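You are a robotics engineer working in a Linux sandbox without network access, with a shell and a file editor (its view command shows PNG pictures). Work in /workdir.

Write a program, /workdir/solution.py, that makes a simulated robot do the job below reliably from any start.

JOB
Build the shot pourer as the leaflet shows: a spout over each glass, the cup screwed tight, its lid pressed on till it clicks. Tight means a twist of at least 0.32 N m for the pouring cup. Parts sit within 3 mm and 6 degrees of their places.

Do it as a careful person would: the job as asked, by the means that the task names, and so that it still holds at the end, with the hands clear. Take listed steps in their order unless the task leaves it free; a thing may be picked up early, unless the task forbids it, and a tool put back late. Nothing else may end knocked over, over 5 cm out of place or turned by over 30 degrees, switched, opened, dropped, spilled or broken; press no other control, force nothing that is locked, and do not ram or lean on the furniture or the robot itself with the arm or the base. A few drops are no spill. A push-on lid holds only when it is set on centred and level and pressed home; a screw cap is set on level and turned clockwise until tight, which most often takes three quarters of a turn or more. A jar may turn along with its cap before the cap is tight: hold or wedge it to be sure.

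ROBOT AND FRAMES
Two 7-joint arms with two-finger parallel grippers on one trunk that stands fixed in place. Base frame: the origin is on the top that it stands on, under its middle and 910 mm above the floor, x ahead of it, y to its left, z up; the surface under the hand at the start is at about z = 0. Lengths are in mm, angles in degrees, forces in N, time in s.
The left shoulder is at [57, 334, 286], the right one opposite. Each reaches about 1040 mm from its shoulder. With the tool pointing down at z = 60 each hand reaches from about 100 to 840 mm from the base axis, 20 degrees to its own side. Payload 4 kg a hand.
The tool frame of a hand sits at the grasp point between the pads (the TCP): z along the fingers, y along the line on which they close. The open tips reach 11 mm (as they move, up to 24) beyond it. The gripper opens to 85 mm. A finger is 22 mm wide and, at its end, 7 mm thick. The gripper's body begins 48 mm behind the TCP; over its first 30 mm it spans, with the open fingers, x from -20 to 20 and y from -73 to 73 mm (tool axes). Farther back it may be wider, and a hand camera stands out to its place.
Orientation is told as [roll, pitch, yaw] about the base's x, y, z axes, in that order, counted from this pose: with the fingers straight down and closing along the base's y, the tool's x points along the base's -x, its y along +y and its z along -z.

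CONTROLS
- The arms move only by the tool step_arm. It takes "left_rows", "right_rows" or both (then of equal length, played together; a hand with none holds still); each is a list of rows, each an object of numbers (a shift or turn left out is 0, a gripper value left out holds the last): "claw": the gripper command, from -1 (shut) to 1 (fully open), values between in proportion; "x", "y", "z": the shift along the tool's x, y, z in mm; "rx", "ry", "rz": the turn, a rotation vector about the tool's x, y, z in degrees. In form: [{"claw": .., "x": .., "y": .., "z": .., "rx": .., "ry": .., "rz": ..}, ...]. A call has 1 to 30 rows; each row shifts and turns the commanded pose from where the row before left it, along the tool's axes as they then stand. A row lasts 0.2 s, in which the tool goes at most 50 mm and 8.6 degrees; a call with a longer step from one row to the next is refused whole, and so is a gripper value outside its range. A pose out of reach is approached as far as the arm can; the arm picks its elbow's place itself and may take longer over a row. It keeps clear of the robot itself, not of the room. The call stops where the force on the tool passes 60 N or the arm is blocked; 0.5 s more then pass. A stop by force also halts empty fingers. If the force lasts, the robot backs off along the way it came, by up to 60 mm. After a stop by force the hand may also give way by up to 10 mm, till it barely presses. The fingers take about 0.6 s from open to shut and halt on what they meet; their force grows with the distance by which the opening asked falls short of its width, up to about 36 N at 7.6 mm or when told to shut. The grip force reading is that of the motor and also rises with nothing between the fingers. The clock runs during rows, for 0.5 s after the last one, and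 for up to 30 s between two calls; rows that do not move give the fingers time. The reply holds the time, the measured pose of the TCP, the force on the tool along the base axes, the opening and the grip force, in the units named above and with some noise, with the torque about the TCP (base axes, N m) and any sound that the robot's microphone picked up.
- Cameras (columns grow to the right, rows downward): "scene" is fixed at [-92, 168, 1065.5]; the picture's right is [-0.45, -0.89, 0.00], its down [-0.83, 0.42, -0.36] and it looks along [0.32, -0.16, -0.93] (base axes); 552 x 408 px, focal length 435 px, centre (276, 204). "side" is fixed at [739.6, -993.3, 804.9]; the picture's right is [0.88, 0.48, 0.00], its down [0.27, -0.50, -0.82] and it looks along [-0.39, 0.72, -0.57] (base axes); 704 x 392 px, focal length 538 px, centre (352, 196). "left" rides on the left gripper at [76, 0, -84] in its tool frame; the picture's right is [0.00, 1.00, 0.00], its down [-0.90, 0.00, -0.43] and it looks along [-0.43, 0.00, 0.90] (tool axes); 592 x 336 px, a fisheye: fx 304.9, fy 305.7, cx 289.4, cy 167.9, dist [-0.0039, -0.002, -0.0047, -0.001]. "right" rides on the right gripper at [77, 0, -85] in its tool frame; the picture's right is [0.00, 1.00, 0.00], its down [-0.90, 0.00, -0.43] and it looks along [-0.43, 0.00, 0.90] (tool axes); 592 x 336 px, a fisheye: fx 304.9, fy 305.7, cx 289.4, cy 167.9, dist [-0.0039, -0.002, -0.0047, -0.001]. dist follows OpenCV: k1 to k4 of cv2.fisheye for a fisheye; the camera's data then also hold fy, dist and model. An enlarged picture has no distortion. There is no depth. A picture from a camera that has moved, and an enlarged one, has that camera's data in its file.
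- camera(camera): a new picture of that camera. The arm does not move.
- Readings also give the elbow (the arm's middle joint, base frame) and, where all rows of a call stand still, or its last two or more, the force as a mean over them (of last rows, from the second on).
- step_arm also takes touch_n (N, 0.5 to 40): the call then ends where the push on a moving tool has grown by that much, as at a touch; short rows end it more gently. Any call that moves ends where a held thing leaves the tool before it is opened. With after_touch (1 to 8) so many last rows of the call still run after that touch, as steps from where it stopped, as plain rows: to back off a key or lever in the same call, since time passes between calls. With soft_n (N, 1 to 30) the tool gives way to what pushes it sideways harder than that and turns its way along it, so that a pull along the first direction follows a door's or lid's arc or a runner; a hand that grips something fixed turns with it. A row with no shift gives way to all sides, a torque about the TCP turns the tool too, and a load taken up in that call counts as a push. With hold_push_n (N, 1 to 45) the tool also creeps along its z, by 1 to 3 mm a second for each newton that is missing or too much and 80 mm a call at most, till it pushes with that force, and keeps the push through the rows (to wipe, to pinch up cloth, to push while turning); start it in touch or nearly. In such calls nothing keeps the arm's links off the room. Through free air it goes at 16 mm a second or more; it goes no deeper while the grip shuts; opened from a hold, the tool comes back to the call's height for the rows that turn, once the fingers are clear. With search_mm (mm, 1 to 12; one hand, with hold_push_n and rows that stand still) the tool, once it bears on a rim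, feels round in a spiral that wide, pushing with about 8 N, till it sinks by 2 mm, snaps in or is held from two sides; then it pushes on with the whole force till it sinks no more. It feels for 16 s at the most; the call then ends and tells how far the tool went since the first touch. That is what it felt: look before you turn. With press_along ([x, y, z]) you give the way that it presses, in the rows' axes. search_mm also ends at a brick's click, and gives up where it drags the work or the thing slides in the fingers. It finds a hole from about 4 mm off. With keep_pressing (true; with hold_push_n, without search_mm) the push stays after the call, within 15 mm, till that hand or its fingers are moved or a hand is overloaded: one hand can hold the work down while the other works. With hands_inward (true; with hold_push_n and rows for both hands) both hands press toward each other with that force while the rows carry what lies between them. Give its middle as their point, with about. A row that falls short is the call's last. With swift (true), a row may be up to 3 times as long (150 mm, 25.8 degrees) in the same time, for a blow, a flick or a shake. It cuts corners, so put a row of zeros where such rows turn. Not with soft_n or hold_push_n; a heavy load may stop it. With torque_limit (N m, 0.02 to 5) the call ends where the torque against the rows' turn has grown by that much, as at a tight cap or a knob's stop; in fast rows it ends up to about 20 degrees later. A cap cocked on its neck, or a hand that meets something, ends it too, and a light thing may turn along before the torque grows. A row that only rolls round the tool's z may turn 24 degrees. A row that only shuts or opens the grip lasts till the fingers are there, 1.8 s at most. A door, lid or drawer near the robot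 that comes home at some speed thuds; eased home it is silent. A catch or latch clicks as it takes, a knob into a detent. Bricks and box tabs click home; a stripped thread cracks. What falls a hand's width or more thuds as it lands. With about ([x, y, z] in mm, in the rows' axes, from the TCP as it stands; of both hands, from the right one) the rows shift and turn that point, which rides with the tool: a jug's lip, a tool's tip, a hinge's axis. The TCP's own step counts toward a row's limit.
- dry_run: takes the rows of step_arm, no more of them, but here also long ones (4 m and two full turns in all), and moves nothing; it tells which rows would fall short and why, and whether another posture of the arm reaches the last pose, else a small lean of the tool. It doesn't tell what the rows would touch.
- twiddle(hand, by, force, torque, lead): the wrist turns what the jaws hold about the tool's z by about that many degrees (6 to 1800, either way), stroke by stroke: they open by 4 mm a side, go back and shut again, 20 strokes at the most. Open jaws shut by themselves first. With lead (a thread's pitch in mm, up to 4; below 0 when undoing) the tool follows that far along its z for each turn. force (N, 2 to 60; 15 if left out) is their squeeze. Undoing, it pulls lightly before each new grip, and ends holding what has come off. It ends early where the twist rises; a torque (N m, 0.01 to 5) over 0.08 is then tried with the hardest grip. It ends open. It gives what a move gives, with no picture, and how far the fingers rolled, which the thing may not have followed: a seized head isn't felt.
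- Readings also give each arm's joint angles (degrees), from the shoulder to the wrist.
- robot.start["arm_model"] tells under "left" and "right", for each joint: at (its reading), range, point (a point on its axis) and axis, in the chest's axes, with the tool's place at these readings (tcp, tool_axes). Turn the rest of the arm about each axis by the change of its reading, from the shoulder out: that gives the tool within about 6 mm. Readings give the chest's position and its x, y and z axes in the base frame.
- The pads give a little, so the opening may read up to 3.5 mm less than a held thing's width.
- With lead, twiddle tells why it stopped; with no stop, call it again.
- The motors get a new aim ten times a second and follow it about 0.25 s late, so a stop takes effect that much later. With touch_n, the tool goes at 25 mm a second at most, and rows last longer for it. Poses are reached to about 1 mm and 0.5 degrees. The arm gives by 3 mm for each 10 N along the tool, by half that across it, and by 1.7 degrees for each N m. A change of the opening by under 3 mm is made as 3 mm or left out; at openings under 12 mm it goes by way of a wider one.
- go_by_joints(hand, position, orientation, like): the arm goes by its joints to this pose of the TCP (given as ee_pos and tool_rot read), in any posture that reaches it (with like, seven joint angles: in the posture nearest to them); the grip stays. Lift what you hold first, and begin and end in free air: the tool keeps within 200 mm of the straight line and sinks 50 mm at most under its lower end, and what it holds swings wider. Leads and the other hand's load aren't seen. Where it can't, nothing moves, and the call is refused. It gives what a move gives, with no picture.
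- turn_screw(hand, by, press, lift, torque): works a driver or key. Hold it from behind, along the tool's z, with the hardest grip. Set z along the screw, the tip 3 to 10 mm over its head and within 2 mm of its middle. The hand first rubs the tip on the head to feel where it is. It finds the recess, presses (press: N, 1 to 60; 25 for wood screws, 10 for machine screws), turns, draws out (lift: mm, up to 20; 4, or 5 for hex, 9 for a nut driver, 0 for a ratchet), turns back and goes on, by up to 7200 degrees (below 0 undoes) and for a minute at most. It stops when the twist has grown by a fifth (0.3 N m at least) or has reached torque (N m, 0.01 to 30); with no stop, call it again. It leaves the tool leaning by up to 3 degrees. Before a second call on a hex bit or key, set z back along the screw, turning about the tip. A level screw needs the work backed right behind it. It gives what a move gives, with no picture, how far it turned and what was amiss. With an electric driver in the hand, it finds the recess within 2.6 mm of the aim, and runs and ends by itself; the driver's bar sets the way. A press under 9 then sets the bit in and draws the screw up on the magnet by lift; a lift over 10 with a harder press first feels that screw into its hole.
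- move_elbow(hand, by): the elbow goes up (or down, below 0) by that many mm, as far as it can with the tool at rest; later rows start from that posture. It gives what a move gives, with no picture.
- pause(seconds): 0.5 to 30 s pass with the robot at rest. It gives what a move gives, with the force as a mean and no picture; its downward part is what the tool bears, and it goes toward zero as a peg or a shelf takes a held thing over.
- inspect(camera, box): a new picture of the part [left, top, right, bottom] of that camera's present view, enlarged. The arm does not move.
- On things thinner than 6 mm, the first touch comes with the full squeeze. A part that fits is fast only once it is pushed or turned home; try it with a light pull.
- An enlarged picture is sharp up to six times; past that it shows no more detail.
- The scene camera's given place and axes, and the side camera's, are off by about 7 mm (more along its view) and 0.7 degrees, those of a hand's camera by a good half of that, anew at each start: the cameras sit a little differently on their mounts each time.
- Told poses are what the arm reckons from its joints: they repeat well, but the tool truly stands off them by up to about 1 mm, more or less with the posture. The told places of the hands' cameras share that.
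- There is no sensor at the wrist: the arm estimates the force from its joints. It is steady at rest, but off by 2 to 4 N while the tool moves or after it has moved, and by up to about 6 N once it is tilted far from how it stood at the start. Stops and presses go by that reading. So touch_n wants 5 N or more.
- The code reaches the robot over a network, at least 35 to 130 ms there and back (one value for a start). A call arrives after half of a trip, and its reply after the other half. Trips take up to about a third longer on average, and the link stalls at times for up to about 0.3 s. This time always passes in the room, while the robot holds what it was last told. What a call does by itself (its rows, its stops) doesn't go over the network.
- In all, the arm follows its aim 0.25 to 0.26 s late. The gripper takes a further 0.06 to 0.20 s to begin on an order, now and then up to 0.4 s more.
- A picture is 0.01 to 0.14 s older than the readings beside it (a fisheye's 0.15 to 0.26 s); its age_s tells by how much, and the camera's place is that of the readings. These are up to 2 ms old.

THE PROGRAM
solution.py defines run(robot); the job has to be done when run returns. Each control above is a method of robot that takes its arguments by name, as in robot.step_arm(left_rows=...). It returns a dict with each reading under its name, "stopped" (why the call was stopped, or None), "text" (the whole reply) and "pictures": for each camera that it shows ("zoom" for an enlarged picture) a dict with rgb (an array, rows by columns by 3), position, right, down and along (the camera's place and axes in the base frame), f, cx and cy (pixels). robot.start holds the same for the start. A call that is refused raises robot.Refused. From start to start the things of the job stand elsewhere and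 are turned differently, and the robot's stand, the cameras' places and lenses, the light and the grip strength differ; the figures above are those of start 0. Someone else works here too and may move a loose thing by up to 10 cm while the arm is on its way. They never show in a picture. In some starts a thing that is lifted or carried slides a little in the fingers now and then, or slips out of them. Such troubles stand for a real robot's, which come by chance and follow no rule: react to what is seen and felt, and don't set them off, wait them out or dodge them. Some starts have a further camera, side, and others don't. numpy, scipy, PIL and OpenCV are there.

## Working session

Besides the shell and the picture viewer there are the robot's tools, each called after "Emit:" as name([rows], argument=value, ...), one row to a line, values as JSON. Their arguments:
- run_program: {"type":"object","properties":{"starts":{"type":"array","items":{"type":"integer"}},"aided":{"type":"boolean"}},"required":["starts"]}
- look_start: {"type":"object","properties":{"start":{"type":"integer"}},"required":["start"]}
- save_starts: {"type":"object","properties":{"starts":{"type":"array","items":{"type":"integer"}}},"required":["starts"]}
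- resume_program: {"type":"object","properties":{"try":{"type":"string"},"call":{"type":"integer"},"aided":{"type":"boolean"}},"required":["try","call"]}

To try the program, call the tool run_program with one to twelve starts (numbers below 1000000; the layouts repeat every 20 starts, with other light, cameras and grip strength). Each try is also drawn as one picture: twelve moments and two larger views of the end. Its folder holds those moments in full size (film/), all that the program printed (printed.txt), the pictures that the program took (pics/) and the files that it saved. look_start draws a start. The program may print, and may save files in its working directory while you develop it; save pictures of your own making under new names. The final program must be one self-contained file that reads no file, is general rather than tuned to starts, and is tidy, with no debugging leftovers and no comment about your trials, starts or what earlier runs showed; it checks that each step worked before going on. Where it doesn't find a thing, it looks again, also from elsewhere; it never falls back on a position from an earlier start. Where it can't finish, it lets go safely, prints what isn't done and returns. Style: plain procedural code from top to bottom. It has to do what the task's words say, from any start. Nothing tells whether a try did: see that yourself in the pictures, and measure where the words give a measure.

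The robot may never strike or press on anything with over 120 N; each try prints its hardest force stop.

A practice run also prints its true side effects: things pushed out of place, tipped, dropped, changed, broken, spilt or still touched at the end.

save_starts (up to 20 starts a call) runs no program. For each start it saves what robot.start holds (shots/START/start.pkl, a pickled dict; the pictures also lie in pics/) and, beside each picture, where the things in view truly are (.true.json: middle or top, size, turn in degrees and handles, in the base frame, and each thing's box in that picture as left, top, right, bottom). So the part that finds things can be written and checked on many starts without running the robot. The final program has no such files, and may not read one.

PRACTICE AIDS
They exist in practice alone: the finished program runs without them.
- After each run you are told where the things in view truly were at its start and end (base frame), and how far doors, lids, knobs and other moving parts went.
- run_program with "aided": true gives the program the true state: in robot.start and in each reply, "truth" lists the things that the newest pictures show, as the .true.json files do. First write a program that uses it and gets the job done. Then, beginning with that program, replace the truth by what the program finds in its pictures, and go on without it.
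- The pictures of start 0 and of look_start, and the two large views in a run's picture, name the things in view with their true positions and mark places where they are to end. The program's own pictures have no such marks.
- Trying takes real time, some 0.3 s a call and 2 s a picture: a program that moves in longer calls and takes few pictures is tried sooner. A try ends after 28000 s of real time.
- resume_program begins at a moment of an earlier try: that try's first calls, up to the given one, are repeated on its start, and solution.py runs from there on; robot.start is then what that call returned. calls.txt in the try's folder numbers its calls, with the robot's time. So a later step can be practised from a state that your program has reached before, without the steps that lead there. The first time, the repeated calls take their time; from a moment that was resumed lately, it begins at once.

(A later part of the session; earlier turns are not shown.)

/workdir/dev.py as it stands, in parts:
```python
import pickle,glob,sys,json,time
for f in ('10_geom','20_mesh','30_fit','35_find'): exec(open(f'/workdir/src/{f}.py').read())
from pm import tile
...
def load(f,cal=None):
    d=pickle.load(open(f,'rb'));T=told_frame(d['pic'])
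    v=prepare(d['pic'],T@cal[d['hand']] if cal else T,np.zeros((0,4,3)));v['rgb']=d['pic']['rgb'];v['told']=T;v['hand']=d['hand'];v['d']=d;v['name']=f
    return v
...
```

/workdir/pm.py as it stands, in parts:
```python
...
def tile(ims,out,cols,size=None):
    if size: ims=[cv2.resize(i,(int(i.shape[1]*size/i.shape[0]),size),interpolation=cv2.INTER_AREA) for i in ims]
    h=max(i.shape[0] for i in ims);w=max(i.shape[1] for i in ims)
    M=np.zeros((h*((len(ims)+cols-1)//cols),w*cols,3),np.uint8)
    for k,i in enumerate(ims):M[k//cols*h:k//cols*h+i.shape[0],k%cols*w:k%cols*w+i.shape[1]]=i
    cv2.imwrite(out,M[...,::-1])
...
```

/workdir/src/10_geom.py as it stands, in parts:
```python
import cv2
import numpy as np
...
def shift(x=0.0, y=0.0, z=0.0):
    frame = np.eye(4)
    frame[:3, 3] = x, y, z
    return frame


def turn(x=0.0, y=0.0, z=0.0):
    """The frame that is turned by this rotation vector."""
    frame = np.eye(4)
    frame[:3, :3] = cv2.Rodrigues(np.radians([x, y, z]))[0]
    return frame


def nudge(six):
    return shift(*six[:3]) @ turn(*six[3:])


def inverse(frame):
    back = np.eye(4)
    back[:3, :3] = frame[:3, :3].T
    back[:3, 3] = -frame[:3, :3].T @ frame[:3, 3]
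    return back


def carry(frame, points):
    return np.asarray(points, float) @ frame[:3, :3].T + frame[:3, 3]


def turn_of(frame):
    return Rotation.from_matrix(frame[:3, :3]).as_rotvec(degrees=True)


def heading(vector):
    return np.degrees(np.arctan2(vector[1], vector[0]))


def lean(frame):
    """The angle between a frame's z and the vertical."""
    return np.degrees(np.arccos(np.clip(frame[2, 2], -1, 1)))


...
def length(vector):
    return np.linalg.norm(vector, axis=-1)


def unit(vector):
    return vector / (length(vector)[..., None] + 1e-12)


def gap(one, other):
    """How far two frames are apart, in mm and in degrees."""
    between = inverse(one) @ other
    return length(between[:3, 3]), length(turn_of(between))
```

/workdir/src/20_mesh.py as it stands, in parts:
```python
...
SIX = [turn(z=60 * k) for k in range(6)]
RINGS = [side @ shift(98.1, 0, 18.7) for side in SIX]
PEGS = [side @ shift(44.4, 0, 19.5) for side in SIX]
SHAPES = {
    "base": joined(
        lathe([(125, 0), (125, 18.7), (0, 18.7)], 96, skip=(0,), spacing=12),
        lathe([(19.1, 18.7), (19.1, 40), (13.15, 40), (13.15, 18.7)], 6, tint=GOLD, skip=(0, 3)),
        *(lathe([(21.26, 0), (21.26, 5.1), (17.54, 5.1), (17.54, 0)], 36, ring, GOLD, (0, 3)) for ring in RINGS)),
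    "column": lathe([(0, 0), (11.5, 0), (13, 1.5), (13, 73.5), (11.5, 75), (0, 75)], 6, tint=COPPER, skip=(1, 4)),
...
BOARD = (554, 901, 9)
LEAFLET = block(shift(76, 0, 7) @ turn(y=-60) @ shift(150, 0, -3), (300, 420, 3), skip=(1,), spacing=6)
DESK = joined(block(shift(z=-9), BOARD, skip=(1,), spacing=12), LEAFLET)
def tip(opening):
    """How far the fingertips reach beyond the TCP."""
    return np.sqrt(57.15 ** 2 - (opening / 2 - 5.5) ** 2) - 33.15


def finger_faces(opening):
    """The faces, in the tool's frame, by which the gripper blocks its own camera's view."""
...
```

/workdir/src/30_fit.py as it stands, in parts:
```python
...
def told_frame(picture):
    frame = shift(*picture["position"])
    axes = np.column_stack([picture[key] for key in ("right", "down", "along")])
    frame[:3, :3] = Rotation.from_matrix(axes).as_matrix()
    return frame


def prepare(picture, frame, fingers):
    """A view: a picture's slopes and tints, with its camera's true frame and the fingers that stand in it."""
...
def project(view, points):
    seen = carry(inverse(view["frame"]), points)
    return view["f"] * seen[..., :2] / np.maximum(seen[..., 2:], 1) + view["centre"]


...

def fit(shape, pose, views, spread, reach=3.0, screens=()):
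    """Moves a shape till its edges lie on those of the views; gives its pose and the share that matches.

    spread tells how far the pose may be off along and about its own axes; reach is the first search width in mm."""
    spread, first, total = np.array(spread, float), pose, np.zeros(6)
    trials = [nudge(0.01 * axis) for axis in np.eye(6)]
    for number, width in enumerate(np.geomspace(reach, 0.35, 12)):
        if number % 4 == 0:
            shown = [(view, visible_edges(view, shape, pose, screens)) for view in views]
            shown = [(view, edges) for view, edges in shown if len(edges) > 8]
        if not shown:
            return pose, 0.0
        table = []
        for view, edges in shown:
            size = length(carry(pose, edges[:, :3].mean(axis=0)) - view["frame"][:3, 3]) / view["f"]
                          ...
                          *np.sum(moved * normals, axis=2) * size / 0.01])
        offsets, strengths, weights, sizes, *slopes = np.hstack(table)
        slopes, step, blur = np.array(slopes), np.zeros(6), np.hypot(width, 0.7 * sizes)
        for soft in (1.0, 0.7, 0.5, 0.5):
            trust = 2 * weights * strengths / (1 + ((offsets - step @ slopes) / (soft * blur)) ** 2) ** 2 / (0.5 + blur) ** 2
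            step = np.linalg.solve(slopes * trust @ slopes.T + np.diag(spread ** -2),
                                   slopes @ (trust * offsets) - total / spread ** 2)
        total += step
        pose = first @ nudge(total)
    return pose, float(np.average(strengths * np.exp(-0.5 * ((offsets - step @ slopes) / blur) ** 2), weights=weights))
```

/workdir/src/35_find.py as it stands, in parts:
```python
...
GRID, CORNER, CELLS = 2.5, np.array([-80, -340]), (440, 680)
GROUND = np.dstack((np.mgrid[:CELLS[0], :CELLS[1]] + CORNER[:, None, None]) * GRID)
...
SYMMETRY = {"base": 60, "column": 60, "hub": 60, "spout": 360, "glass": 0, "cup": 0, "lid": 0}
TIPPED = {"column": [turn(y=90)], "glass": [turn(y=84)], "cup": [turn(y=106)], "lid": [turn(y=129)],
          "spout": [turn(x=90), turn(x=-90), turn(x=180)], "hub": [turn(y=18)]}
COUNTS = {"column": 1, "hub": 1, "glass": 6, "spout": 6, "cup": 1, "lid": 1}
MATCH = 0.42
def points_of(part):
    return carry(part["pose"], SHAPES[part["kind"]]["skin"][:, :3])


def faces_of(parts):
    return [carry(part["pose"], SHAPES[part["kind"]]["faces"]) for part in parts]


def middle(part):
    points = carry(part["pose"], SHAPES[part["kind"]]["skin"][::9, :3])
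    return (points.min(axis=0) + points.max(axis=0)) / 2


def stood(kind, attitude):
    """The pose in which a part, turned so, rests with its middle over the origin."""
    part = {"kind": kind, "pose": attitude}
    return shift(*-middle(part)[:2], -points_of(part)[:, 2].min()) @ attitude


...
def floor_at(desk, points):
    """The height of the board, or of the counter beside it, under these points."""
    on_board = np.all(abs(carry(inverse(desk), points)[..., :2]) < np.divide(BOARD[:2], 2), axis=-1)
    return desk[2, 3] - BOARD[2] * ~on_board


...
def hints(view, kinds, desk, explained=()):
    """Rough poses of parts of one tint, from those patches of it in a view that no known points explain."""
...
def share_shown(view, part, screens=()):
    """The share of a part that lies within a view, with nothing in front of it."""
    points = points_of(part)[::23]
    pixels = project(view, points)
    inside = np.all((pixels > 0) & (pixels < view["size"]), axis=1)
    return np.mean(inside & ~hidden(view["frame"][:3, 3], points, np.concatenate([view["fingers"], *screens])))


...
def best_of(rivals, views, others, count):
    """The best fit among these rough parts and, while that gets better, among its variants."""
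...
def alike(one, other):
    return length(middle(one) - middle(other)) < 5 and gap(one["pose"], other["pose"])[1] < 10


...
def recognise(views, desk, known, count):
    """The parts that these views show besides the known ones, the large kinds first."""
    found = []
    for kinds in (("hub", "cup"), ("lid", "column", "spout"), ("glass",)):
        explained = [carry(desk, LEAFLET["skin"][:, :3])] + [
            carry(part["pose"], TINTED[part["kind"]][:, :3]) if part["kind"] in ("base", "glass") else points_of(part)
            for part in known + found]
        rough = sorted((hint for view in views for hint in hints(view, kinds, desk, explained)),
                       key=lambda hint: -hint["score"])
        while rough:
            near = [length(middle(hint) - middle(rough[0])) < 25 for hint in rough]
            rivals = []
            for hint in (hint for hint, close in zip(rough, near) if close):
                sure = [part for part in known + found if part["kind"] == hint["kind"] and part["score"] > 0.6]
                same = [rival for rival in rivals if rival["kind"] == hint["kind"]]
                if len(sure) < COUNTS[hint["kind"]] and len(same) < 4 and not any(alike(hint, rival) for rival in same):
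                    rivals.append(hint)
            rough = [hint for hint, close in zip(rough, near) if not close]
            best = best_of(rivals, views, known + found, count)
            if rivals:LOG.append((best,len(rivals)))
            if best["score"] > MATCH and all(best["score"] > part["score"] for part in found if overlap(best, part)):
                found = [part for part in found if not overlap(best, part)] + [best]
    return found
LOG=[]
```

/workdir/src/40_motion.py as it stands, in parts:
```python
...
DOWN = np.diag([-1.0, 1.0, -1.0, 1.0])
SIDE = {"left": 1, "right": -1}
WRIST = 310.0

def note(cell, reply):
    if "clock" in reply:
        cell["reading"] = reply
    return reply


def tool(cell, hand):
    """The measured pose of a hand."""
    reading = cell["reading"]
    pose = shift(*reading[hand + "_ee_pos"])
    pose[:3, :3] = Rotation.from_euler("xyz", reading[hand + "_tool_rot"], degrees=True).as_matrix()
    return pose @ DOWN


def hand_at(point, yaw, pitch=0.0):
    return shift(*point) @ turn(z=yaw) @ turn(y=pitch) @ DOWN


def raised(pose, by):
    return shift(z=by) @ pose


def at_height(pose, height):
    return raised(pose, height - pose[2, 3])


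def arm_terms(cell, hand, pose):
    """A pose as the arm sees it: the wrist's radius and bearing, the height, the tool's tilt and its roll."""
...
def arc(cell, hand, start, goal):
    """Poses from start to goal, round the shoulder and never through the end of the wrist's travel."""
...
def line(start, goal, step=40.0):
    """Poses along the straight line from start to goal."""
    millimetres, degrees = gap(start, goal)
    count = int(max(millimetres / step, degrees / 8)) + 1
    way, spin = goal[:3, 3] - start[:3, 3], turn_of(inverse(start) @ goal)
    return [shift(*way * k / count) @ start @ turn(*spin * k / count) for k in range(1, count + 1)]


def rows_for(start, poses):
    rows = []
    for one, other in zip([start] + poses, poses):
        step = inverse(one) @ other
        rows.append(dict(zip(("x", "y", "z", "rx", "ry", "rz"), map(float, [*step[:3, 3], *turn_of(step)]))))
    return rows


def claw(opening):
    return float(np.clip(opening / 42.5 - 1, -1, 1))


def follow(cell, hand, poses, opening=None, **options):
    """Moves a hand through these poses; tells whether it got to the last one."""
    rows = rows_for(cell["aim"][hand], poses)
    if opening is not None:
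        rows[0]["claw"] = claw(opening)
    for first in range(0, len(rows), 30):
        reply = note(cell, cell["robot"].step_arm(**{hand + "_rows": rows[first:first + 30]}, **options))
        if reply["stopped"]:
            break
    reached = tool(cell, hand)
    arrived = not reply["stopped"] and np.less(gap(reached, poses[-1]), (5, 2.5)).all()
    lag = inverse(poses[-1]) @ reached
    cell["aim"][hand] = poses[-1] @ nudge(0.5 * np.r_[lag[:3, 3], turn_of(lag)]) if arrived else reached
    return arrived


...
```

```bash
cd /workdir && python - <<'E'
s=open('src/30_fit.py').read()
s=s.replace('''def fit(shape, pose, views, spread, reach=3.0, screens=()):''','''def fit(shape, pose, views, spread, reach=3.0, screens=(), pivot=None):''')
s=s.replace('''    spread tells how far the pose may be off along and about its own axes; reach is the first search width in mm."""
    spread, first, total = np.array(spread, float), pose, np.zeros(6)
    trials = [nudge(0.01 * axis) for axis in np.eye(6)]
''','''    spread tells how far the pose may be off along and about the axes of pivot (its own, if there is none);
    reach is the first search width in mm."""
    pivot = pose if pivot is None else pivot
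    spread, offset, total = np.array(spread, float), inverse(pivot) @ pose, np.zeros(6)
    trials = [inverse(offset) @ nudge(0.01 * axis) @ offset for axis in np.eye(6)]
''').replace("pose = first @ nudge(total)","pose = pivot @ nudge(total) @ offset")
open('src/30_fit.py','w').write(s)
s=open('src/20_mesh.py').read()
s=s.replace("96, skip=(0,), spacing=12)","96, skip=(0,), spacing=5.5)")
open('src/20_mesh.py','w').write(s)
s=open('src/35_find.py').read()
s=s.replace("            if rivals:LOG.append((best,len(rivals)))\n","").replace("LOG=[]\n","\n")
open('src/35_find.py','w').write(s)
s=open('src/40_motion.py').read()
a=s.index("def follow(")
s=s[:a]+'''def follow(cell, hand, poses, rest=0, **options):
    """Moves a hand through these poses and stands still for some rows; tells whether it got to the last pose."""
    rows = rows_for(cell["aim"][hand], poses + poses[-1:] * rest)
    for first in range(0, len(rows), 30):
        reply = note(cell, cell["robot"].step_arm(**{hand + "_rows": rows[first:first + 30]}, **options))
        if reply["stopped"]:
            break
    reached = tool(cell, hand)
    arrived = not reply["stopped"] and np.less(gap(reached, poses[-1]), (5, 2.5)).all()
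    lag = inverse(poses[-1]) @ reached
    cell["aim"][hand] = poses[-1] @ nudge(0.5 * np.r_[lag[:3, 3], turn_of(lag)]) if arrived else reached
    return arrived


def set_fingers(cell, hand, opening):
    """Opens or shuts the fingers; gives the opening that they come to."""
    rows = [{"claw": float(np.clip(opening / 42.5 - 1, -1, 1))}]
    return note(cell, cell["robot"].step_arm(**{hand + "_rows": rows}))[hand + "_opening"]


def in_reach(cell, hand, poses):
    """Whether the arm can go through these poses from where it is."""
    picked = [poses[k] for k in np.unique(np.linspace(0, len(poses) - 1, 30).round().astype(int))]
    try:
        reply = cell["robot"].dry_run(**{hand + "_rows": rows_for(cell["aim"][hand], picked)})
    except cell["robot"].Refused:
        return False
    trace('dry',hand,poses[-1][:3,3].round(),reply["text"][:300]) if "fall short" in reply["text"] else 0
    return "fall short" not in reply["text"]


def strain(cell, hand, pose):
    """How awkward a pose is for an arm; endless where it can't take it."""
    wrist = carry(pose, (0, 0, -WRIST)) - cell["shoulder"][hand]
    span, tilt = length(wrist), lean(pose @ DOWN)
    if not 255 < span < 715 or length(wrist[:2]) < 160 or tilt > 70:
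        return np.inf
    slope = np.arcsin(wrist[2] / span) + np.arccos((UPPER_ARM ** 2 + span ** 2 - FOREARM ** 2) / (2 * UPPER_ARM * span))
    elbow = UPPER_ARM * np.r_[np.cos(slope) * unit(wrist[:2]), np.sin(slope)]
    bend = np.degrees(np.arccos(np.clip((wrist - elbow) @ pose[:3, 2] / FOREARM, -1, 1)))
    roll = arm_terms(cell, hand, pose)[5]
    if bend > 105 or not 15 < roll < 320:
        return np.inf
    return (tilt + 0.5 * max(0, 300 - span, span - 640) + 0.5 * max(0, 50 - roll, roll - 285)
            + 0.1 * max(0, -SIDE[hand] * pose[1, 3]))


# ---------------------------------------------------------------- keeping clear of things

def cells_of(points):
    return tuple(np.clip(np.round(points[:, :2] / GRID).astype(int) - CORNER, 0, np.subtract(CELLS, 1)).T)


def height_maps(cell, without=None):
    """Over the ground grid: the heights that nothing may go under, and those that it should stay over."""
    things = np.zeros(CELLS, np.float32)
    clouds = [points_of(part) for part in cell["built"] + cell["loose"] if part is not without]
    for points in clouds + [carry(cell["desk"], LEAFLET["skin"][:, :3])]:
        np.maximum.at(things, cells_of(points), points[:, 2])
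    things[abs(GROUND[..., 1] - cell["desk"][1, 3]) > BOARD[1] / 2 + 95] = CLUTTER_HEIGHT
    things[length(GROUND) < 55] = 1000
    for shoulder in cell["shoulder"].values():
        things[length(GROUND - shoulder[:2]) < 50] = shoulder[2] + 60
    floor = floor_at(cell["desk"], np.dstack([GROUND, np.zeros(CELLS)])).astype(np.float32)
    tight = cv2.dilate(np.maximum(things, floor), np.ones((3, 3))) + 1
    roomy = cv2.dilate(things, cv2.getStructuringElement(cv2.MORPH_ELLIPSE, (13, 13)))
    return tight, np.maximum(tight, (roomy + 15) * (roomy > 0))


def box_points(x, y, z, spacing):
    """Points all over a box with these ranges, and over its mirror image across the tool's x."""
    ranges = [np.linspace(*span, int((span[1] - span[0]) / spacing) + 2) for span in (x, y, z)]
    grid = np.stack(np.meshgrid(*ranges, indexing="ij"), axis=-1)
    shell = np.ones(grid.shape[:3], bool)
    shell[1:-1, 1:-1, 1:-1] = False
    return np.vstack([grid[shell], grid[shell] * (1, -1, 1)])


@functools.lru_cache(None)
def hand_points(*openings):
    """Points all over the gripper, its cameras and the wrist, with the fingers at each of these openings."""
    boxes = [((-20, 20), (0, 74), (-110, -50), 10), ((-46, 46), (0, 46), (-330, -78), 16),
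             ((45, 102), (0, 22), (-115, -76), 10), ((-66, -38), (0, 28), (-125, -83), 10),
             ((0, 88), (0, 53), (-168, -136), 14)]
    for opening in openings:
        side, end = opening / 2, tip(opening)
        boxes += [((-11, 11), (side, side + 7), (end - 19, end), 4), ((-13, 13), (side, side + 15), (end - 44, end - 19), 5),
                  ((-20, 20), (side, side + 32), (-52, end - 42), 8)]
    return np.vstack([box_points(*box) for box in boxes])


def crowding(maps, pose, points):
    """How near these points of a tool at this pose come to things; endless where they would touch."""
    points = carry(pose, points)
    cells = cells_of(points)
    if np.any(points[:, 2] < maps[0][cells]):
        return np.inf
    return 4 * np.sqrt(np.sum(points[:, 2] < maps[1][cells]))


def route(cell, hand, goal, maps):
    """A way to a pose: straight up, across as low as is safe, and straight down. None where there is no way."""
    start, held = cell["aim"][hand], cell["held"]
    points = hand_points(round(cell["reading"][hand + "_opening"]))
    if held and held["hand"] == hand:
        points = np.vstack([points, points_of(held)[::3]])
    ways = []
    for height in np.arange(max(start[2, 3], goal[2, 3]), 560, 25):
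        up, over = at_height(start, height), at_height(goal, height)
        across = arc(cell, hand, up, over)
        between = [pose for one, other in zip([up] + across, across) for pose in line(one, other, 12)]
        cost = max(crowding(maps, raised(pose, -12), points) for pose in between)
        ways.append((cost + 0.2 * height, line(start, up) + across + line(over, goal)))
        if cost == 0:
            break
    cost, way = min(ways, key=lambda way: way[0], default=(np.inf, None))
    return way if cost < np.inf else None


def parking(hand):
    return hand_at((340, SIDE[hand] * 480, 400), SIDE[hand] * 90)


def make_room(cell, hand):
    """Sends the other hand out of this one's way."""
    other = "left" if hand == "right" else "right"
    if gap(cell["aim"][other], parking(other))[0] > 20:
        go(cell, other, route(cell, other, parking(other), height_maps(cell)))


def go(cell, hand, way, **options):
    if way is None or not follow(cell, hand, way, **{"rest": 2, **options}):
        raise RuntimeError(f"the {hand} hand did not get where it was sent ({cell['reading'].get('stopped')})")


def travel(cell, hand, *goals):
    """Takes a hand to the first of these poses that it can reach; gives that pose's number."""
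    make_room(cell, hand)
    maps = height_maps(cell)
    for number, goal in enumerate(goals):
        way = route(cell, hand, goal, maps) if strain(cell, hand, goal) < np.inf else None
        if way and in_reach(cell, hand, way):
            go(cell, hand, way)
            return number
    raise RuntimeError(f"the {hand} hand has no way to {goals[0][:3, 3].round() if goals else 'its work'}")


'''
s=s.replace("WRIST = 310.0","UPPER_ARM, FOREARM, WRIST = 421.0, 314.0, 310.0\nCLUTTER_HEIGHT = 250")
a=s.index("def claw(");b=s.index("def follow(");s=s[:a]+s[b:]
open('src/40_motion.py','w').write(s)
s=open('src/10_geom.py').read()
s=s.replace("import cv2","import functools\n\nimport cv2")
open('src/10_geom.py','w').write(s)
E
cat > src/50_look.py <<'E'
# ---------------------------------------------------------------- looking

def picture_of(cell, hand, box):
    """A view of a part of a hand camera's picture, with the tool's pose at that moment."""
    reply = cell["robot"].inspect(camera=hand, box=[int(edge) for edge in box])
    picture = reply["pictures"]["zoom"]
    told = told_frame(picture)
    pose = told @ inverse(cell["mount"][hand])
    view = prepare(picture, told @ cell["error"][hand], carry(pose, finger_faces(cell["reading"][hand + "_opening"])))
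    keep(cell, hand, picture, pose, reply)
    return dict(view, hand=hand, told=told, tool=pose)


def look(cell, hand, points):
    """A view of these points, as far as the middle of a hand camera's picture takes them in."""
    lens = cell["robot"].start["pictures"][hand]
    seen = carry(inverse(tool(cell, hand) @ cell["mount"][hand]), points)
    angles = np.arctan2(length(seen[:, :2]), seen[:, 2])
    pixels = (lens["cx"], lens["cy"]) + lens["f"] * angles[:, None] * unit(seen[:, :2])
    low, high = np.array([lens["cx"] - 175, 0]), np.array([lens["cx"] + 175, lens["rgb"].shape[0]])
    return picture_of(cell, hand, [*np.clip(pixels.min(axis=0) - 20, low, high - 80),
                                   *np.clip(pixels.max(axis=0) + 20, low + 80, high)])


def around(point, radius):
    return np.array([point + radius * side[:3, 0] for side in SIX])


def camera_over(cell, hand, point, distance, yaw, pitch):
    """The pose from which a hand's camera looks straight at a point."""
    pose = hand_at((0, 0, 0), yaw, pitch)
    return shift(*(point - carry(pose @ cell["mount"][hand], (0, 0, distance)))) @ pose


def nearest_turn(pose, like):
    """That one of a six-sided thing's equal poses which is most like the given one."""
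    return min((pose @ side for side in SIX), key=lambda other: gap(other, like)[1])


def find_base(cell, views, screens=()):
    """The base's pose in these views, or None."""
    rough = sorted((hint for view in views for hint in hints(view, ["base"], cell["desk"])), key=lambda hint: -hint["score"])
    fits = [fit(SHAPES["base"], shift(*depth * views[0]["frame"][:3, 2]) @ hint["pose"], views, (8, 8, 8, 1, 1, 4), 4.0, screens)
            for hint in rough[:2] for depth in (-7, 0, 7)]
    pose, score = max(fits, key=lambda result: result[1], default=(None, 0))
    return pose if score > 0.5 else None


def calibrate(cell):
    """Looks at the base from several sides with each hand: that gives its pose and how each camera truly sits."""
    sights = []
    for hand in SIDE:
        for roll, pitch, distance in ((75, -20, 430), (165, 0, 310), (255, -25, 300), (120, 10, 330)):
            places = [sights[0][1][:3, 3]] if sights else [np.array([340, y, 9]) for y in (0, 200, -200)]
            for place in places:
                yaw = heading(place - cell["shoulder"][hand]) + SIDE[hand] * roll
                travel(cell, hand, *(camera_over(cell, hand, place, distance, yaw, share * pitch) for share in (1, 0)))
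                view = look(cell, hand, around(place, 135 if sights else 300))
                pose = find_base(cell, [view])
                if pose is not None:
                    sights.append((view, nearest_turn(pose, sights[0][1] if sights else pose)))
                    break
        if sum(view["hand"] == hand for view, _ in sights) < 2:
            raise RuntimeError("the marble base isn't to be seen")
    marks = np.array([ring[:3, 3] for ring in RINGS] + [(0, 0, 40)])

    def unpack(numbers):
        base = shift(*numbers[:2], BOARD[2] + numbers[2]) @ turn(z=numbers[3])
        return base, {"left": nudge(numbers[4:10]), "right": nudge(numbers[10:])}

    def misses(numbers):
        base, errors = unpack(numbers)
        pixels = [project(dict(view, frame=view["told"] @ errors[view["hand"]]), carry(base, marks))
                  - project(view, carry(pose, marks)) for view, pose in sights]
        return np.r_[np.ravel(pixels), numbers[2] / 0.5, numbers[4:] / np.tile((4, 4, 7, 0.4, 0.4, 0.4), 2)]

    first = sights[0][1]
    result = least_squares(misses, np.r_[first[:2, 3], 0, heading(first[:3, 0]), np.zeros(12)], loss="soft_l1")
    base, cell["error"] = unpack(result.x)
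    trace('cal',len(sights),result.x.round(2),np.std(result.fun).round(2))
    cell["built"] = [{"kind": "base", "pose": base, "score": 1}]


def move_built(cell, change):
    for part in cell["built"]:
        part["pose"] = change @ part["pose"]


def survey(cell):
    """Looks over the whole table with both hands, from other places each time, and lists the loose parts."""
    ahead, aside, height = ((320, 0, 490), (260, 40, 450), (400, -30, 450))[cell["surveys"] % 3]
    cell["surveys"] += 1
    views = []
    for hand in sorted(SIDE, key=lambda hand: gap(cell["aim"][hand], parking(hand))[0] < 20):
        for y, pitch in ((100, 10), (330, 4)):
            pose = hand_at((0, 0, 0), SIDE[hand] * 90, SURVEY_PITCH * pitch)
            eye = (ahead, cell["desk"][1, 3] / 2 + SIDE[hand] * (y + aside), height)
            pose = shift(*(eye - carry(pose, cell["mount"][hand][:3, 3]))) @ pose
            travel(cell, hand, pose, shift(50) @ pose)
            views += [picture_of(cell, hand, box) for box in ((100, 0, 330, 215), (250, 0, 480, 215))]
    base = cell["built"][0]["pose"]
    screens = faces_of(cell["built"][1:])
    if fit(SHAPES["base"], base, views, (1, 1, 0.3, 0.01, 0.01, 0.5), 2.0, screens)[1] < 0.45:
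        found = find_base(cell, views, screens)
        if found is not None:
            found = shift(*found[:2, 3], base[2, 3]) @ turn(z=heading(found[:3, 0]))
            move_built(cell, nearest_turn(found, base) @ inverse(base))
    if cell["surveys"] == 1:
        starts = [shift(base[0, 3] + 100 + x, base[1, 3] + y, base[2, 3]) for x in (-40, 0, 40) for y in (-50, 0, 50)]
        fits = [fit(DESK, start, views, (40, 40, 0.01, 0.01, 0.01, 3), 25.0) for start in starts]
        cell["desk"] = max(fits, key=lambda result: result[1])[0]
    cell["loose"] = recognise(views, cell["desk"], cell["built"], 1)
    trace('survey',cell["desk"][:2,3].round(),[(p['kind'][:2],int(p['score']*100),*middle(p)[:2].astype(int).tolist(),int(lean(p['pose']))) for p in cell["loose"]])
SURVEY_PITCH = 1


def look_over(cell, view):
    """Brings the loose parts that a view shows up to date; where one is gone, seeks it in the view."""
    kept, gone = [], False
    for part in cell["loose"]:
        others = [other for other in cell["built"] + cell["loose"] if other is not part]
        if share_shown(view, part, faces_of(others)) > 0.9:
            part = best_of([part], [view], others, 1)
        if part["score"] > MATCH:
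            kept.append(part)
        else:
            gone = True
            trace('gone',part['kind'],middle(part).round(),part.get('dbg'))
    cell["loose"] = kept + (recognise([view], cell["desk"], cell["built"] + kept, 1) if gone else [])


E
cat > src/60_plan.py <<'E'
# ---------------------------------------------------------------- choosing grips and places

ROUND = range(0, 360, 15)
PLAY = 6


def grips(contact, width, yaws, pitches, depths, seats=False):
    """Poses of the tool on a part: leaning by a pitch, with the fingertips so deep beyond a contact point."""
    return [{"frame": contact @ turn(z=yaw) @ turn(y=pitch) @ DOWN @ shift(z=depth - tip(width)), "width": width,
             "open": min(85, width + 2 * PLAY + 7 * (width > 60)), "seats": seats, "cost": 3 * (max(depths) - depth)}
            for yaw in yaws for pitch in pitches for depth in depths]


def either_way(*angles):
    return [sign * angle for angle in angles for sign in (1, -1)]


GRIPS = {
    "column": grips(shift(z=62), 26, range(30, 360, 60), [0], [13], seats=True)
    + grips(shift(z=62), 26, range(30, 360, 60), either_way(15, 30), [13])
    + grips(shift(z=55), 30, range(0, 360, 60), either_way(45, 60, 75, 90), [9, 4]),
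    "hub": grips(shift(z=33), 26, ROUND, [0], [9], seats=True) + grips(shift(z=33), 26, ROUND, either_way(15), [7]),
    "glass": grips(shift(z=52.5), 44, ROUND, [0], [12], seats=True)
    + grips(shift(z=52.5), 44, ROUND, either_way(12, 24, 42, 56, 70, 84, 98), [10]),
    "spout": grips(shift(z=12), 18, (0, 180), [0], [7, 4], seats=True)
    + grips(shift(z=12), 18, (0, 180), either_way(12, 24, 36), [5, 2])
    + grips(shift(24.3, 0, 9), 66, (90, 270), either_way(65, 78, 90, 102, 155), [6, 4, 2.5])
    + [grip for side in (90, -90) for grip in grips(shift(z=9.6) @ turn(x=side), 19, (0, 180), [0, *either_way(12, 24, 36)], [5, 2, -1])],
    "cup": grips(shift(z=84), 56, ROUND, [0], [12], seats=True) + grips(shift(z=80), 56, ROUND, either_way(20, 53), [12]),
    "lid": grips(shift(z=28), 22, ROUND, [0], [6], seats=True) + grips(shift(z=28), 22, ROUND, either_way(20, 65), [6]),
}

# For each kind: what carries it, its seats on that, and how far it slides in.
SEATS = {
    "column": ("base", [shift(z=18.7)], 21.3),
    "hub": ("base", [shift(z=78.0)], 15.7),
    "glass": ("base", RINGS, 5.1),
    "spout": ("hub", PEGS, 12.8),
    "cup": ("hub", [shift(z=41.8)], 9.2),
    "lid": ("cup", [shift(z=88.0)], 8.0),
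}


def built(cell, kind):
    return [part for part in cell["built"] if part["kind"] == kind]


def effort(cell, hand, pose, grip, maps, backs=(0, 25, 50)):
    """What it costs to have the hand at a pose with this grip, and to draw it back from there."""
    cost = strain(cell, hand, pose)
    for back in backs:
        if cost < np.inf:
            cost += crowding(maps, pose @ shift(z=-back), hand_points(grip["width"], grip["open"])) / (1 + back / 25)
    return cost


def seat_options(cell, hand, kind, grip, maps):
    """The free seats for a part in this grip as (cost, pose on its carrier), the cheapest first."""
    carrier, seats, _ = SEATS[kind]
    carrier, options = built(cell, carrier)[0]["pose"], []
    for seat in seats:
        if all(gap(carrier @ seat, part["pose"])[0] > 10 for part in built(cell, kind)):
            for spin in range(0, 360, SYMMETRY[kind] or 15):
                pose = carrier @ seat @ turn(z=spin) @ grip["frame"]
                inward = 1 - pose[:2, 0] @ unit((carrier @ seat)[:2, 3] - carrier[:2, 3]) if kind == "glass" else 0
                options.append((effort(cell, hand, pose, grip, maps, [0]) + 40 * inward, seat @ turn(z=spin)))
    return sorted((option for option in options if option[0] < np.inf), key=lambda option: option[0])


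def free_spots(cell, hand, maps):
    """A few points on the board with much room round them, where this hand works well."""
    bare = abs(maps[0] - cell["desk"][2, 3] - 1) < 0.5
    room = cv2.distanceTransform(bare.astype(np.uint8), cv2.DIST_L2, 5) * GRID
    merit = np.minimum(room, 100) - 0.2 * length(GROUND - (370, SIDE[hand] * 280)) - 1000 * (room < 45)
    spots = []
    while len(spots) < 3 and merit.max() > -500:
        spots.append(np.r_[GROUND[np.unravel_index(merit.argmax(), CELLS)], cell["desk"][2, 3]])
        merit[length(GROUND - spots[-1][:2]) < 50] = -1000
    return spots


def rest_options(cell, hand, kind, grip, maps, spots):
    """Ways to put a part in this grip down on the board as (cost, pose), the cheapest first.

    Upright is best. A spout rights itself from a small tilt. Lying is good only if the next grip can stand it up."""
    attitudes = [np.eye(4)] + [turn(x=angle) for angle in either_way(20) if kind == "spout"]
    options = []
    for attitude in attitudes + [tipped for tipped in TIPPED[kind] if 45 < lean(tipped) < 120]:
        if not SYMMETRY[kind] or kind == "column" and lean(attitude) > 45:
            spins = [turn(z=spin) for spin in range(0, 360, SYMMETRY[kind] or 15)]
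            attitude = min((attitude @ spin for spin in spins), key=lambda turned: round(lean(turned @ grip["frame"] @ DOWN)))
        if lean(attitude @ grip["frame"] @ DOWN) > 70 or abs((attitude @ grip["frame"])[2, 1]) > 0.3:
            continue
        lying, rest = lean(attitude) > 45, stood(kind, attitude)
        rightings = [other for other in GRIPS[kind] if 30 < lean(other["frame"] @ DOWN) < 70
                     and lean(attitude @ other["frame"] @ DOWN) < 55 and abs((attitude @ other["frame"])[2, 1]) < 0.1]
        for pose in (shift(*spot) @ turn(z=yaw) @ rest for spot in spots for yaw in range(0, 360, 30)):
            cost = effort(cell, hand, pose @ grip["frame"], grip, maps) + 0.5 * lean(attitude)
            if lying and cost < np.inf:
                cost += 200 + min((effort(cell, hand, pose @ other["frame"], other, maps) for other in rightings), default=np.inf)
            options.append((cost, pose))
    return sorted((option for option in options if option[0] < np.inf), key=lambda option: option[0])


def plans_for(cell, part):
    """Ways to take a part as (cost, part, hand, grip): so as to seat it at once or, failing that, to set it aside."""
    maps, plans = height_maps(cell, without=part), []
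    for hand in SIDE:
        picks = []
        for grip in GRIPS[part["kind"]]:
            pose = part["pose"] @ grip["frame"]
            if pose[2, 2] < -0.4 and abs(pose[2, 1]) < 0.45:
                distance, angle = gap(cell["aim"][hand], pose)
                picks.append((effort(cell, hand, pose, grip, maps) + grip["cost"] + 0.03 * distance + 0.08 * angle, grip))
        picks = sorted((pick for pick in picks if pick[0] < np.inf), key=lambda pick: pick[0])
        for cost, grip in [pick for pick in picks if pick[1]["seats"]][:6]:
            plans += [(cost + more, part, hand, grip) for more, _ in seat_options(cell, hand, part["kind"], grip, maps)[:1]]
        if not plans:
            spots = free_spots(cell, hand, maps)
            for cost, grip in picks[:24]:
                plans += [(300 + cost + more, part, hand, grip)
                          for more, _ in rest_options(cell, hand, part["kind"], grip, maps, spots)[:1]]
    return plans


def best_plan(cell, parts):
    """The cheapest plan for one of these parts that the arm can carry out, as (part, hand, grip)."""
    plans = sorted((plan for part in parts for plan in plans_for(cell, part)),
                   key=lambda plan: plan[0] + 100 * plan[1].get("failures", 0) - 50 * plan[1]["score"])
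    for cost, part, hand, grip in plans[:12]:
        make_room(cell, hand)
        pose = part["pose"] @ grip["frame"]
        way = route(cell, hand, pose @ shift(z=-50), height_maps(cell))
        if way and in_reach(cell, hand, way + [pose]):
            trace('plan',part['kind'],hand,int(cost),'seat' if grip['seats'] and cost<300 else 'aside',pose[:3,3].round(),'lean',int(lean(pose@DOWN)),'w',grip['width'])
            return part, hand, grip
    raise RuntimeError("no hand can get hold of it" if parts else "none is to be seen")


E
cat > src/70_work.py <<'E'
# ---------------------------------------------------------------- picking and placing

def pick(cell, kind):
    """Looks closely at a loose part of this kind, from two places, and lifts it."""
    part, hand, grip = best_plan(cell, [part for part in cell["loose"] if part["kind"] == kind])
    views = []
    for _ in range(7):
        pose = part["pose"] @ grip["frame"]
        if len(views) > 1 and views[-1]["hand"] == hand and np.less(gap(cell["aim"][hand], pose @ shift(z=-50)), (20, 12)).all():
            break
        place = middle(part)
        if views:
            travel(cell, hand, pose @ shift(z=-50), pose @ shift(z=-65))
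            views.append(look(cell, hand, np.vstack([points_of(part), around(place, 35)])))
            others = [other for other in cell["built"] + cell["loose"] if other is not part]
            alone, both = best_of([part], views[-1:], others, 1), best_of([part], views[-2:], others, 2)
            trace(' close',alone.get('dbg'),both.get('dbg'),error(cell,alone),error(cell,both))
            if both["score"] > max(MATCH, 0.75 * alone["score"]):
                part.update(both)
            else:
                views = []
        else:
            travel(cell, hand, *(pose @ shift(x=x, z=-back) for x, back in ((-70, 140), (0, 140), (0, 90))))
            views = [look(cell, hand, around(place, 150))]
            look_over(cell, views[0])
            near = [other for other in cell["loose"] if other["kind"] == kind and length(middle(other) - place) < 130]
            if not near:
                raise RuntimeError("it is no longer where it was")
            part = min(near, key=lambda other: length(middle(other) - place))
            trace(' high',part.get('dbg'),error(cell,part))
        part, hand, grip = best_plan(cell, [part])
    else:
        raise RuntimeError("it looks different each time")
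    part["failures"] = part.get("failures", 0) + 1
    set_fingers(cell, hand, grip["open"])
    go(cell, hand, line(cell["aim"][hand], pose @ shift(z=-35)) + line(pose @ shift(z=-35), pose, 10), rest=0, touch_n=10)
    width = set_fingers(cell, hand, 0)
    trace(' grip',width,gap(tool(cell,hand),pose))
    if abs(width + 1 - grip["width"]) > 5:
        set_fingers(cell, hand, grip["open"])
        raise RuntimeError("the fingers did not close on it")
    cell["loose"] = [other for other in cell["loose"] if other is not part]
    cell["held"] = {"kind": kind, "hand": hand, "grip": grip, "pose": inverse(grip["frame"])}
    go(cell, hand, line(cell["aim"][hand], raised(cell["aim"][hand], 50), 15))
    look_at_held(cell)


def look_at_held(cell, points=np.zeros((0, 3))):
    """Measures how the held part lies in the fingers, in a view that also takes in these points."""
    held = cell["held"]
    hand, pivot = held["hand"], shift(z=tip(held["grip"]["width"]) - 10)
    view = look(cell, hand, np.vstack([carry(tool(cell, hand), points_of(held)), points]))
    pivot, last = view["tool"] @ pivot, view["tool"] @ held["pose"]
    fits = []
    for swings, slides in (((0, -8, 8), (0, 4, 9)), (either_way(18, 30, 45, 60, 75), (0, 8))):
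        for swing in swings:
            for slide in slides:
                start = raised(pivot @ turn(y=swing) @ inverse(pivot) @ last, -slide)
                pose, score = fit(SHAPES[held["kind"]], start, [view], (2, 0.7, 2, 1.5, 4, 4), 3.0, pivot=pivot)
                fits.append((score + 0.02 * (swing == slide == 0), pose))
        score, pose = max(fits, key=lambda result: result[0])
        if score > 0.55:
            break
    change = inverse(pivot) @ pose @ inverse(last) @ pivot
    trace(' held',round(score,2),change[:3,3].round(1),turn_of(change).round(1),error(cell,dict(held,pose=pose)))
    if score < 0.35:
        raise RuntimeError("what the hand holds can't be made out")
    held["pose"] = inverse(view["tool"]) @ pose
    return view


def held_grip(cell):
    """The grip as it is now."""
    return dict(cell["held"]["grip"], frame=inverse(cell["held"]["pose"]))


def line_up(cell, hand, goal):
    """Comes down on a pose till the hand stands on it closely; always from above, as friction then acts alike."""
    for _ in range(5):
        miss = goal @ inverse(tool(cell, hand))
        aim = miss @ cell["aim"][hand]
        go(cell, hand, line(cell["aim"][hand], raised(aim, 6), 20) + [raised(aim, 3), aim], rest=0)
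        foot = carry(tool(cell, hand), cell["held"]["pose"][:3, 3]) - carry(goal, cell["held"]["pose"][:3, 3])
        trace('  line',foot.round(2),turn_of(tool(cell,hand)@inverse(goal)).round(2))
        if length(foot[:2]) < 0.3 and abs(foot[2]) < 1:
            break


def let_go(cell):
    held = cell["held"]
    set_fingers(cell, held["hand"], held["grip"]["open"])
    cell["held"] = None
    aim = cell["aim"][held["hand"]]
    go(cell, held["hand"], line(aim, aim @ shift(z=-50), 20))


def set_aside(cell):
    """Puts the held part down on a free spot of the board, upright if that can be done."""
    held, maps = cell["held"], height_maps(cell)
    hand, grip = held["hand"], held_grip(cell)
    options = [pose for _, pose in rest_options(cell, hand, held["kind"], grip, maps, free_spots(cell, hand, maps))[:10]]
    rest = options[travel(cell, hand, *(raised(pose @ grip["frame"], 35) for pose in options))]
    look_at_held(cell)
    goal = rest @ inverse(held["pose"])
    go(cell, hand, line(cell["aim"][hand], raised(goal, 12), 15), rest=0)
    follow(cell, hand, line(cell["aim"][hand], raised(goal, -5), 3), touch_n=6)
    trace(' aside',rest[:3,3].round(),int(lean(rest)),'tool',int(lean(goal@DOWN)),(tool(cell,hand)[2,3]-goal[2,3]).round(1),cell['reading']['stopped'])
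    if lean(rest) < 45:
        rest = shift(*rest[:2, 3], cell["desk"][2, 3]) @ turn(z=heading(rest[:3, 0]))
    let_go(cell)
    cell["loose"].append({"kind": held["kind"], "pose": rest, "score": 1})


def refit_carrier(cell, kind, view, screens=()):
    """The pose of the built part of this kind, as a view shows it."""
    part = built(cell, kind)[0]
    screens = faces_of([other for other in cell["built"] if other is not part]) + list(screens)
    tilt = 0.1 if kind == "base" else 0.5
    pose, score = fit(SHAPES[kind], part["pose"], [view], (2, 2, 1, tilt, tilt, 1.5), 3.0, screens)
    trace(' carrier',kind,round(score,2),(pose[:3,3]-part['pose'][:3,3]).round(2),turn_of(pose@inverse(part['pose'])).round(2))
    if score < 0.4:
        raise RuntimeError(f"the {kind} isn't where it was")
    return pose


def seat(cell):
    """Sets the held part on a free seat and presses it home."""
    held = cell["held"]
    kind, hand = held["kind"], held["hand"]
    carrier, _, depth = SEATS[kind]
    options = [pose for _, pose in seat_options(cell, hand, kind, held_grip(cell), height_maps(cell))[:8]]
    back = {"hub": 55, "cup": 60, "lid": 30, "column": 10}.get(kind, 0)
    hovers = [raised(built(cell, carrier)[0]["pose"] @ pose @ inverse(held["pose"]), depth + 22) @ shift(-back) for pose in options]
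    place = options[travel(cell, hand, *hovers)]
    view = look_at_held(cell, points_of(built(cell, carrier)[0]))
    anchor = refit_carrier(cell, carrier, view, faces_of([dict(held, pose=view["tool"] @ held["pose"])]))
    goal = anchor @ place @ inverse(held["pose"])
    go(cell, hand, line(cell["aim"][hand], raised(goal, depth + 15), 20), rest=0)
    line_up(cell, hand, raised(goal, depth + 3))
    aim = cell["aim"][hand]
    follow(cell, hand, line(aim, raised(aim, -depth - 8), 3), touch_n=8)
    state(cell,hand,goal,'touch')
    if tool(cell, hand)[2, 3] - goal[2, 3] > depth - 3 and kind != 'cup':
        follow(cell, hand, [cell["aim"][hand]], hold_push_n=15, search_mm=3)
        state(cell,hand,goal,'search')
    if kind == "cup":
        screw(cell, hand, goal)
    else:
        follow(cell, hand, [cell["aim"][hand]], rest=5, hold_push_n=40 if kind == "lid" else 15)
        state(cell,hand,goal,'press')
    let_go(cell)
    part = {"kind": kind, "pose": anchor @ place, "score": 1}
    view = look(cell, hand, np.vstack([points_of(part), points_of(built(cell, carrier)[0])]))
    anchor = refit_carrier(cell, carrier, view, faces_of([part]))
    pose, score = fit(SHAPES[kind], anchor @ place, [view], (2, 2, 2, 2, 2, 3), 3.0, faces_of(cell["built"]))
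    off = inverse(anchor @ place) @ pose
    trace(' seated',kind,round(score,2),off[:3,3].round(1),turn_of(off).round(1),error(cell,dict(part,pose=pose)))
    cell["built"].append(dict(part, pose=built(cell, carrier)[0]["pose"] @ place @ off))


def screw(cell, hand, goal):
    for _ in range(3):
        reply = note(cell, cell["robot"].twiddle(hand=hand, by=360, force=30, torque=0.45, lead=2.0))
        cell["aim"][hand] = tool(cell, hand)
        state(cell,hand,goal,'twiddle');trace(reply['text'][:500])
        if reply["stopped"]:
            break


E
cat > src/90_run.py <<'E'
# ---------------------------------------------------------------- the job

def run(robot):
    cell = {"robot": robot, "reading": robot.start, "built": [], "loose": [], "held": None, "surveys": 0,
            "desk": shift(440, 0, BOARD[2]), "error": {hand: np.eye(4) for hand in SIDE}}
    cell["shoulder"] = {hand: np.add(robot.start["arm_model"][hand]["point"][1], robot.start["chest position"]) for hand in SIDE}
    cell["aim"] = {hand: tool(cell, hand) for hand in SIDE}
    cell["mount"] = {hand: inverse(tool(cell, hand)) @ told_frame(robot.start["pictures"][hand]) for hand in SIDE}
    calibrate(cell)
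    survey(cell)
    for kind, count in COUNTS.items():
        while len(built(cell, kind)) < count:
            pick(cell, kind)
            if cell["held"]["grip"]["seats"] and seat_options(cell, cell["held"]["hand"], kind, held_grip(cell), height_maps(cell)):
                seat(cell)
            else:
                set_aside(cell)
    for hand in SIDE:
        make_room(cell, hand)
E
cat > src/05_debug.py <<'E'
import pickle,time
KIND={'marble base':'base','walnut column':'column','brass hub':'hub','shot glass':'glass','copper spout':'spout','pouring cup':'cup'}
DBG={'n':0,'truth':[],'cell':None}
def trace(*a):
    c=DBG['cell']
    open('trace.txt','a').write(f"{c['reading']['clock'] if c else 0:.0f} p{DBG['n']} "+' '.join(str(x) for x in a).replace('np.float64','')+'\n')
def keep(cell,hand,picture,pose,reply):
    DBG['cell']=cell;DBG['n']+=1;DBG['truth']=reply.get('truth',[])
    pickle.dump(dict(pic=picture,hand=hand,tool=pose,truth=DBG['truth'],cell={k:v for k,v in cell.items() if k!='robot'}),open(f"p{DBG['n']}.pkl",'wb'))
def error(cell,part):
    if 'kind' not in part:return ''
    p=SHAPES[part['kind']]['skin'][:,:3];m=carry(part['pose'],(p.min(0)+p.max(0))/2)
    c=[t for t in DBG['truth'] if KIND.get(t['name'])==part['kind']]
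    if not c:return f"{m.round()} t{lean(part['pose']):.0f}"
    t=min(c,key=lambda t:length(m-t['centre']))
    return f"e{(m-t['centre']).round(1)} t{lean(part['pose']):.0f}/{t['tilt']}"
def state(cell,hand,goal,name):
    r=cell['reading'];trace('  '+name,(tool(cell,hand)[:3,3]-goal[:3,3]).round(1),r[hand+'_contact_force'],r[hand+'_ft_torque'],r['stopped'],{k:v for k,v in r.items() if 'sound' in k or 'hear' in k})
E
cat > build.sh <<'E'
cat src/[0-9]*.py > solution.py; python -m py_compile solution.py
E
python - <<'E'
s=open('/workdir/dev.py').read()
s=s.replace("for f in ('10_geom','20_mesh','30_fit','35_find'): exec(open(f'/workdir/src/{f}.py').read())","for f in sorted(glob.glob('/workdir/src/[0-9]*.py')): exec(compile(open(f).read(),f,'exec'))")
s+='''
def pv(run,n):
    d=pickle.load(open(glob.glob(f'/workdir/runs/{run}/p{n}.pkl')[0],'rb'));c=d['cell'];h=d['hand'];T=told_frame(d['pic'])
    v=prepare(d['pic'],T@c['error'][h],carry(d['tool'],finger_faces(c['reading'][h+'_opening'])))
    return dict(v,rgb=d['pic']['rgb'],hand=h,told=T,tool=d['tool'],cell=c,truth=d['truth'])
'''
open('/workdir/dev.py','w').write(s)
E
sh build.sh; python - <<'E'
from dev import *
st=pickle.load(open('shots/0/start.pkl','rb'))
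cell={'reading':st};cell['shoulder']={h:np.add(st['arm_model'][h]['point'][1],st['chest position']) for h in SIDE};print(cell['shoulder'])
cell["mount"] = {hand: inverse(tool(cell, hand)) @ told_frame(st["pictures"][hand]) for hand in SIDE};print(cell['mount']['left'])
for p in (10,-20):
  P=hand_at((0,0,0),90,p);print(p,(P@cell['mount']['left'])[:3,2])
print(len(hand_points(18,30)),{k:len(g) for k,g in GRIPS.items()})
E
```

```text
{'left': array([ 56.9, 334.5, 285.8]), 'right': array([  60.4, -335.3,  285.8])}
[[ -0.    -0.9   -0.43  76.1 ]
 [  1.    -0.    -0.     0.53]
 [  0.    -0.43   0.9  -83.5 ]
 [  0.     0.     0.     1.  ]]
10 [ 0.    0.27 -0.96]
-20 [ 0.    0.71 -0.7 ]
3600 {'column': 126, 'hub': 72, 'glass': 360, 'spout': 172, 'cup': 120, 'lid': 120}
```

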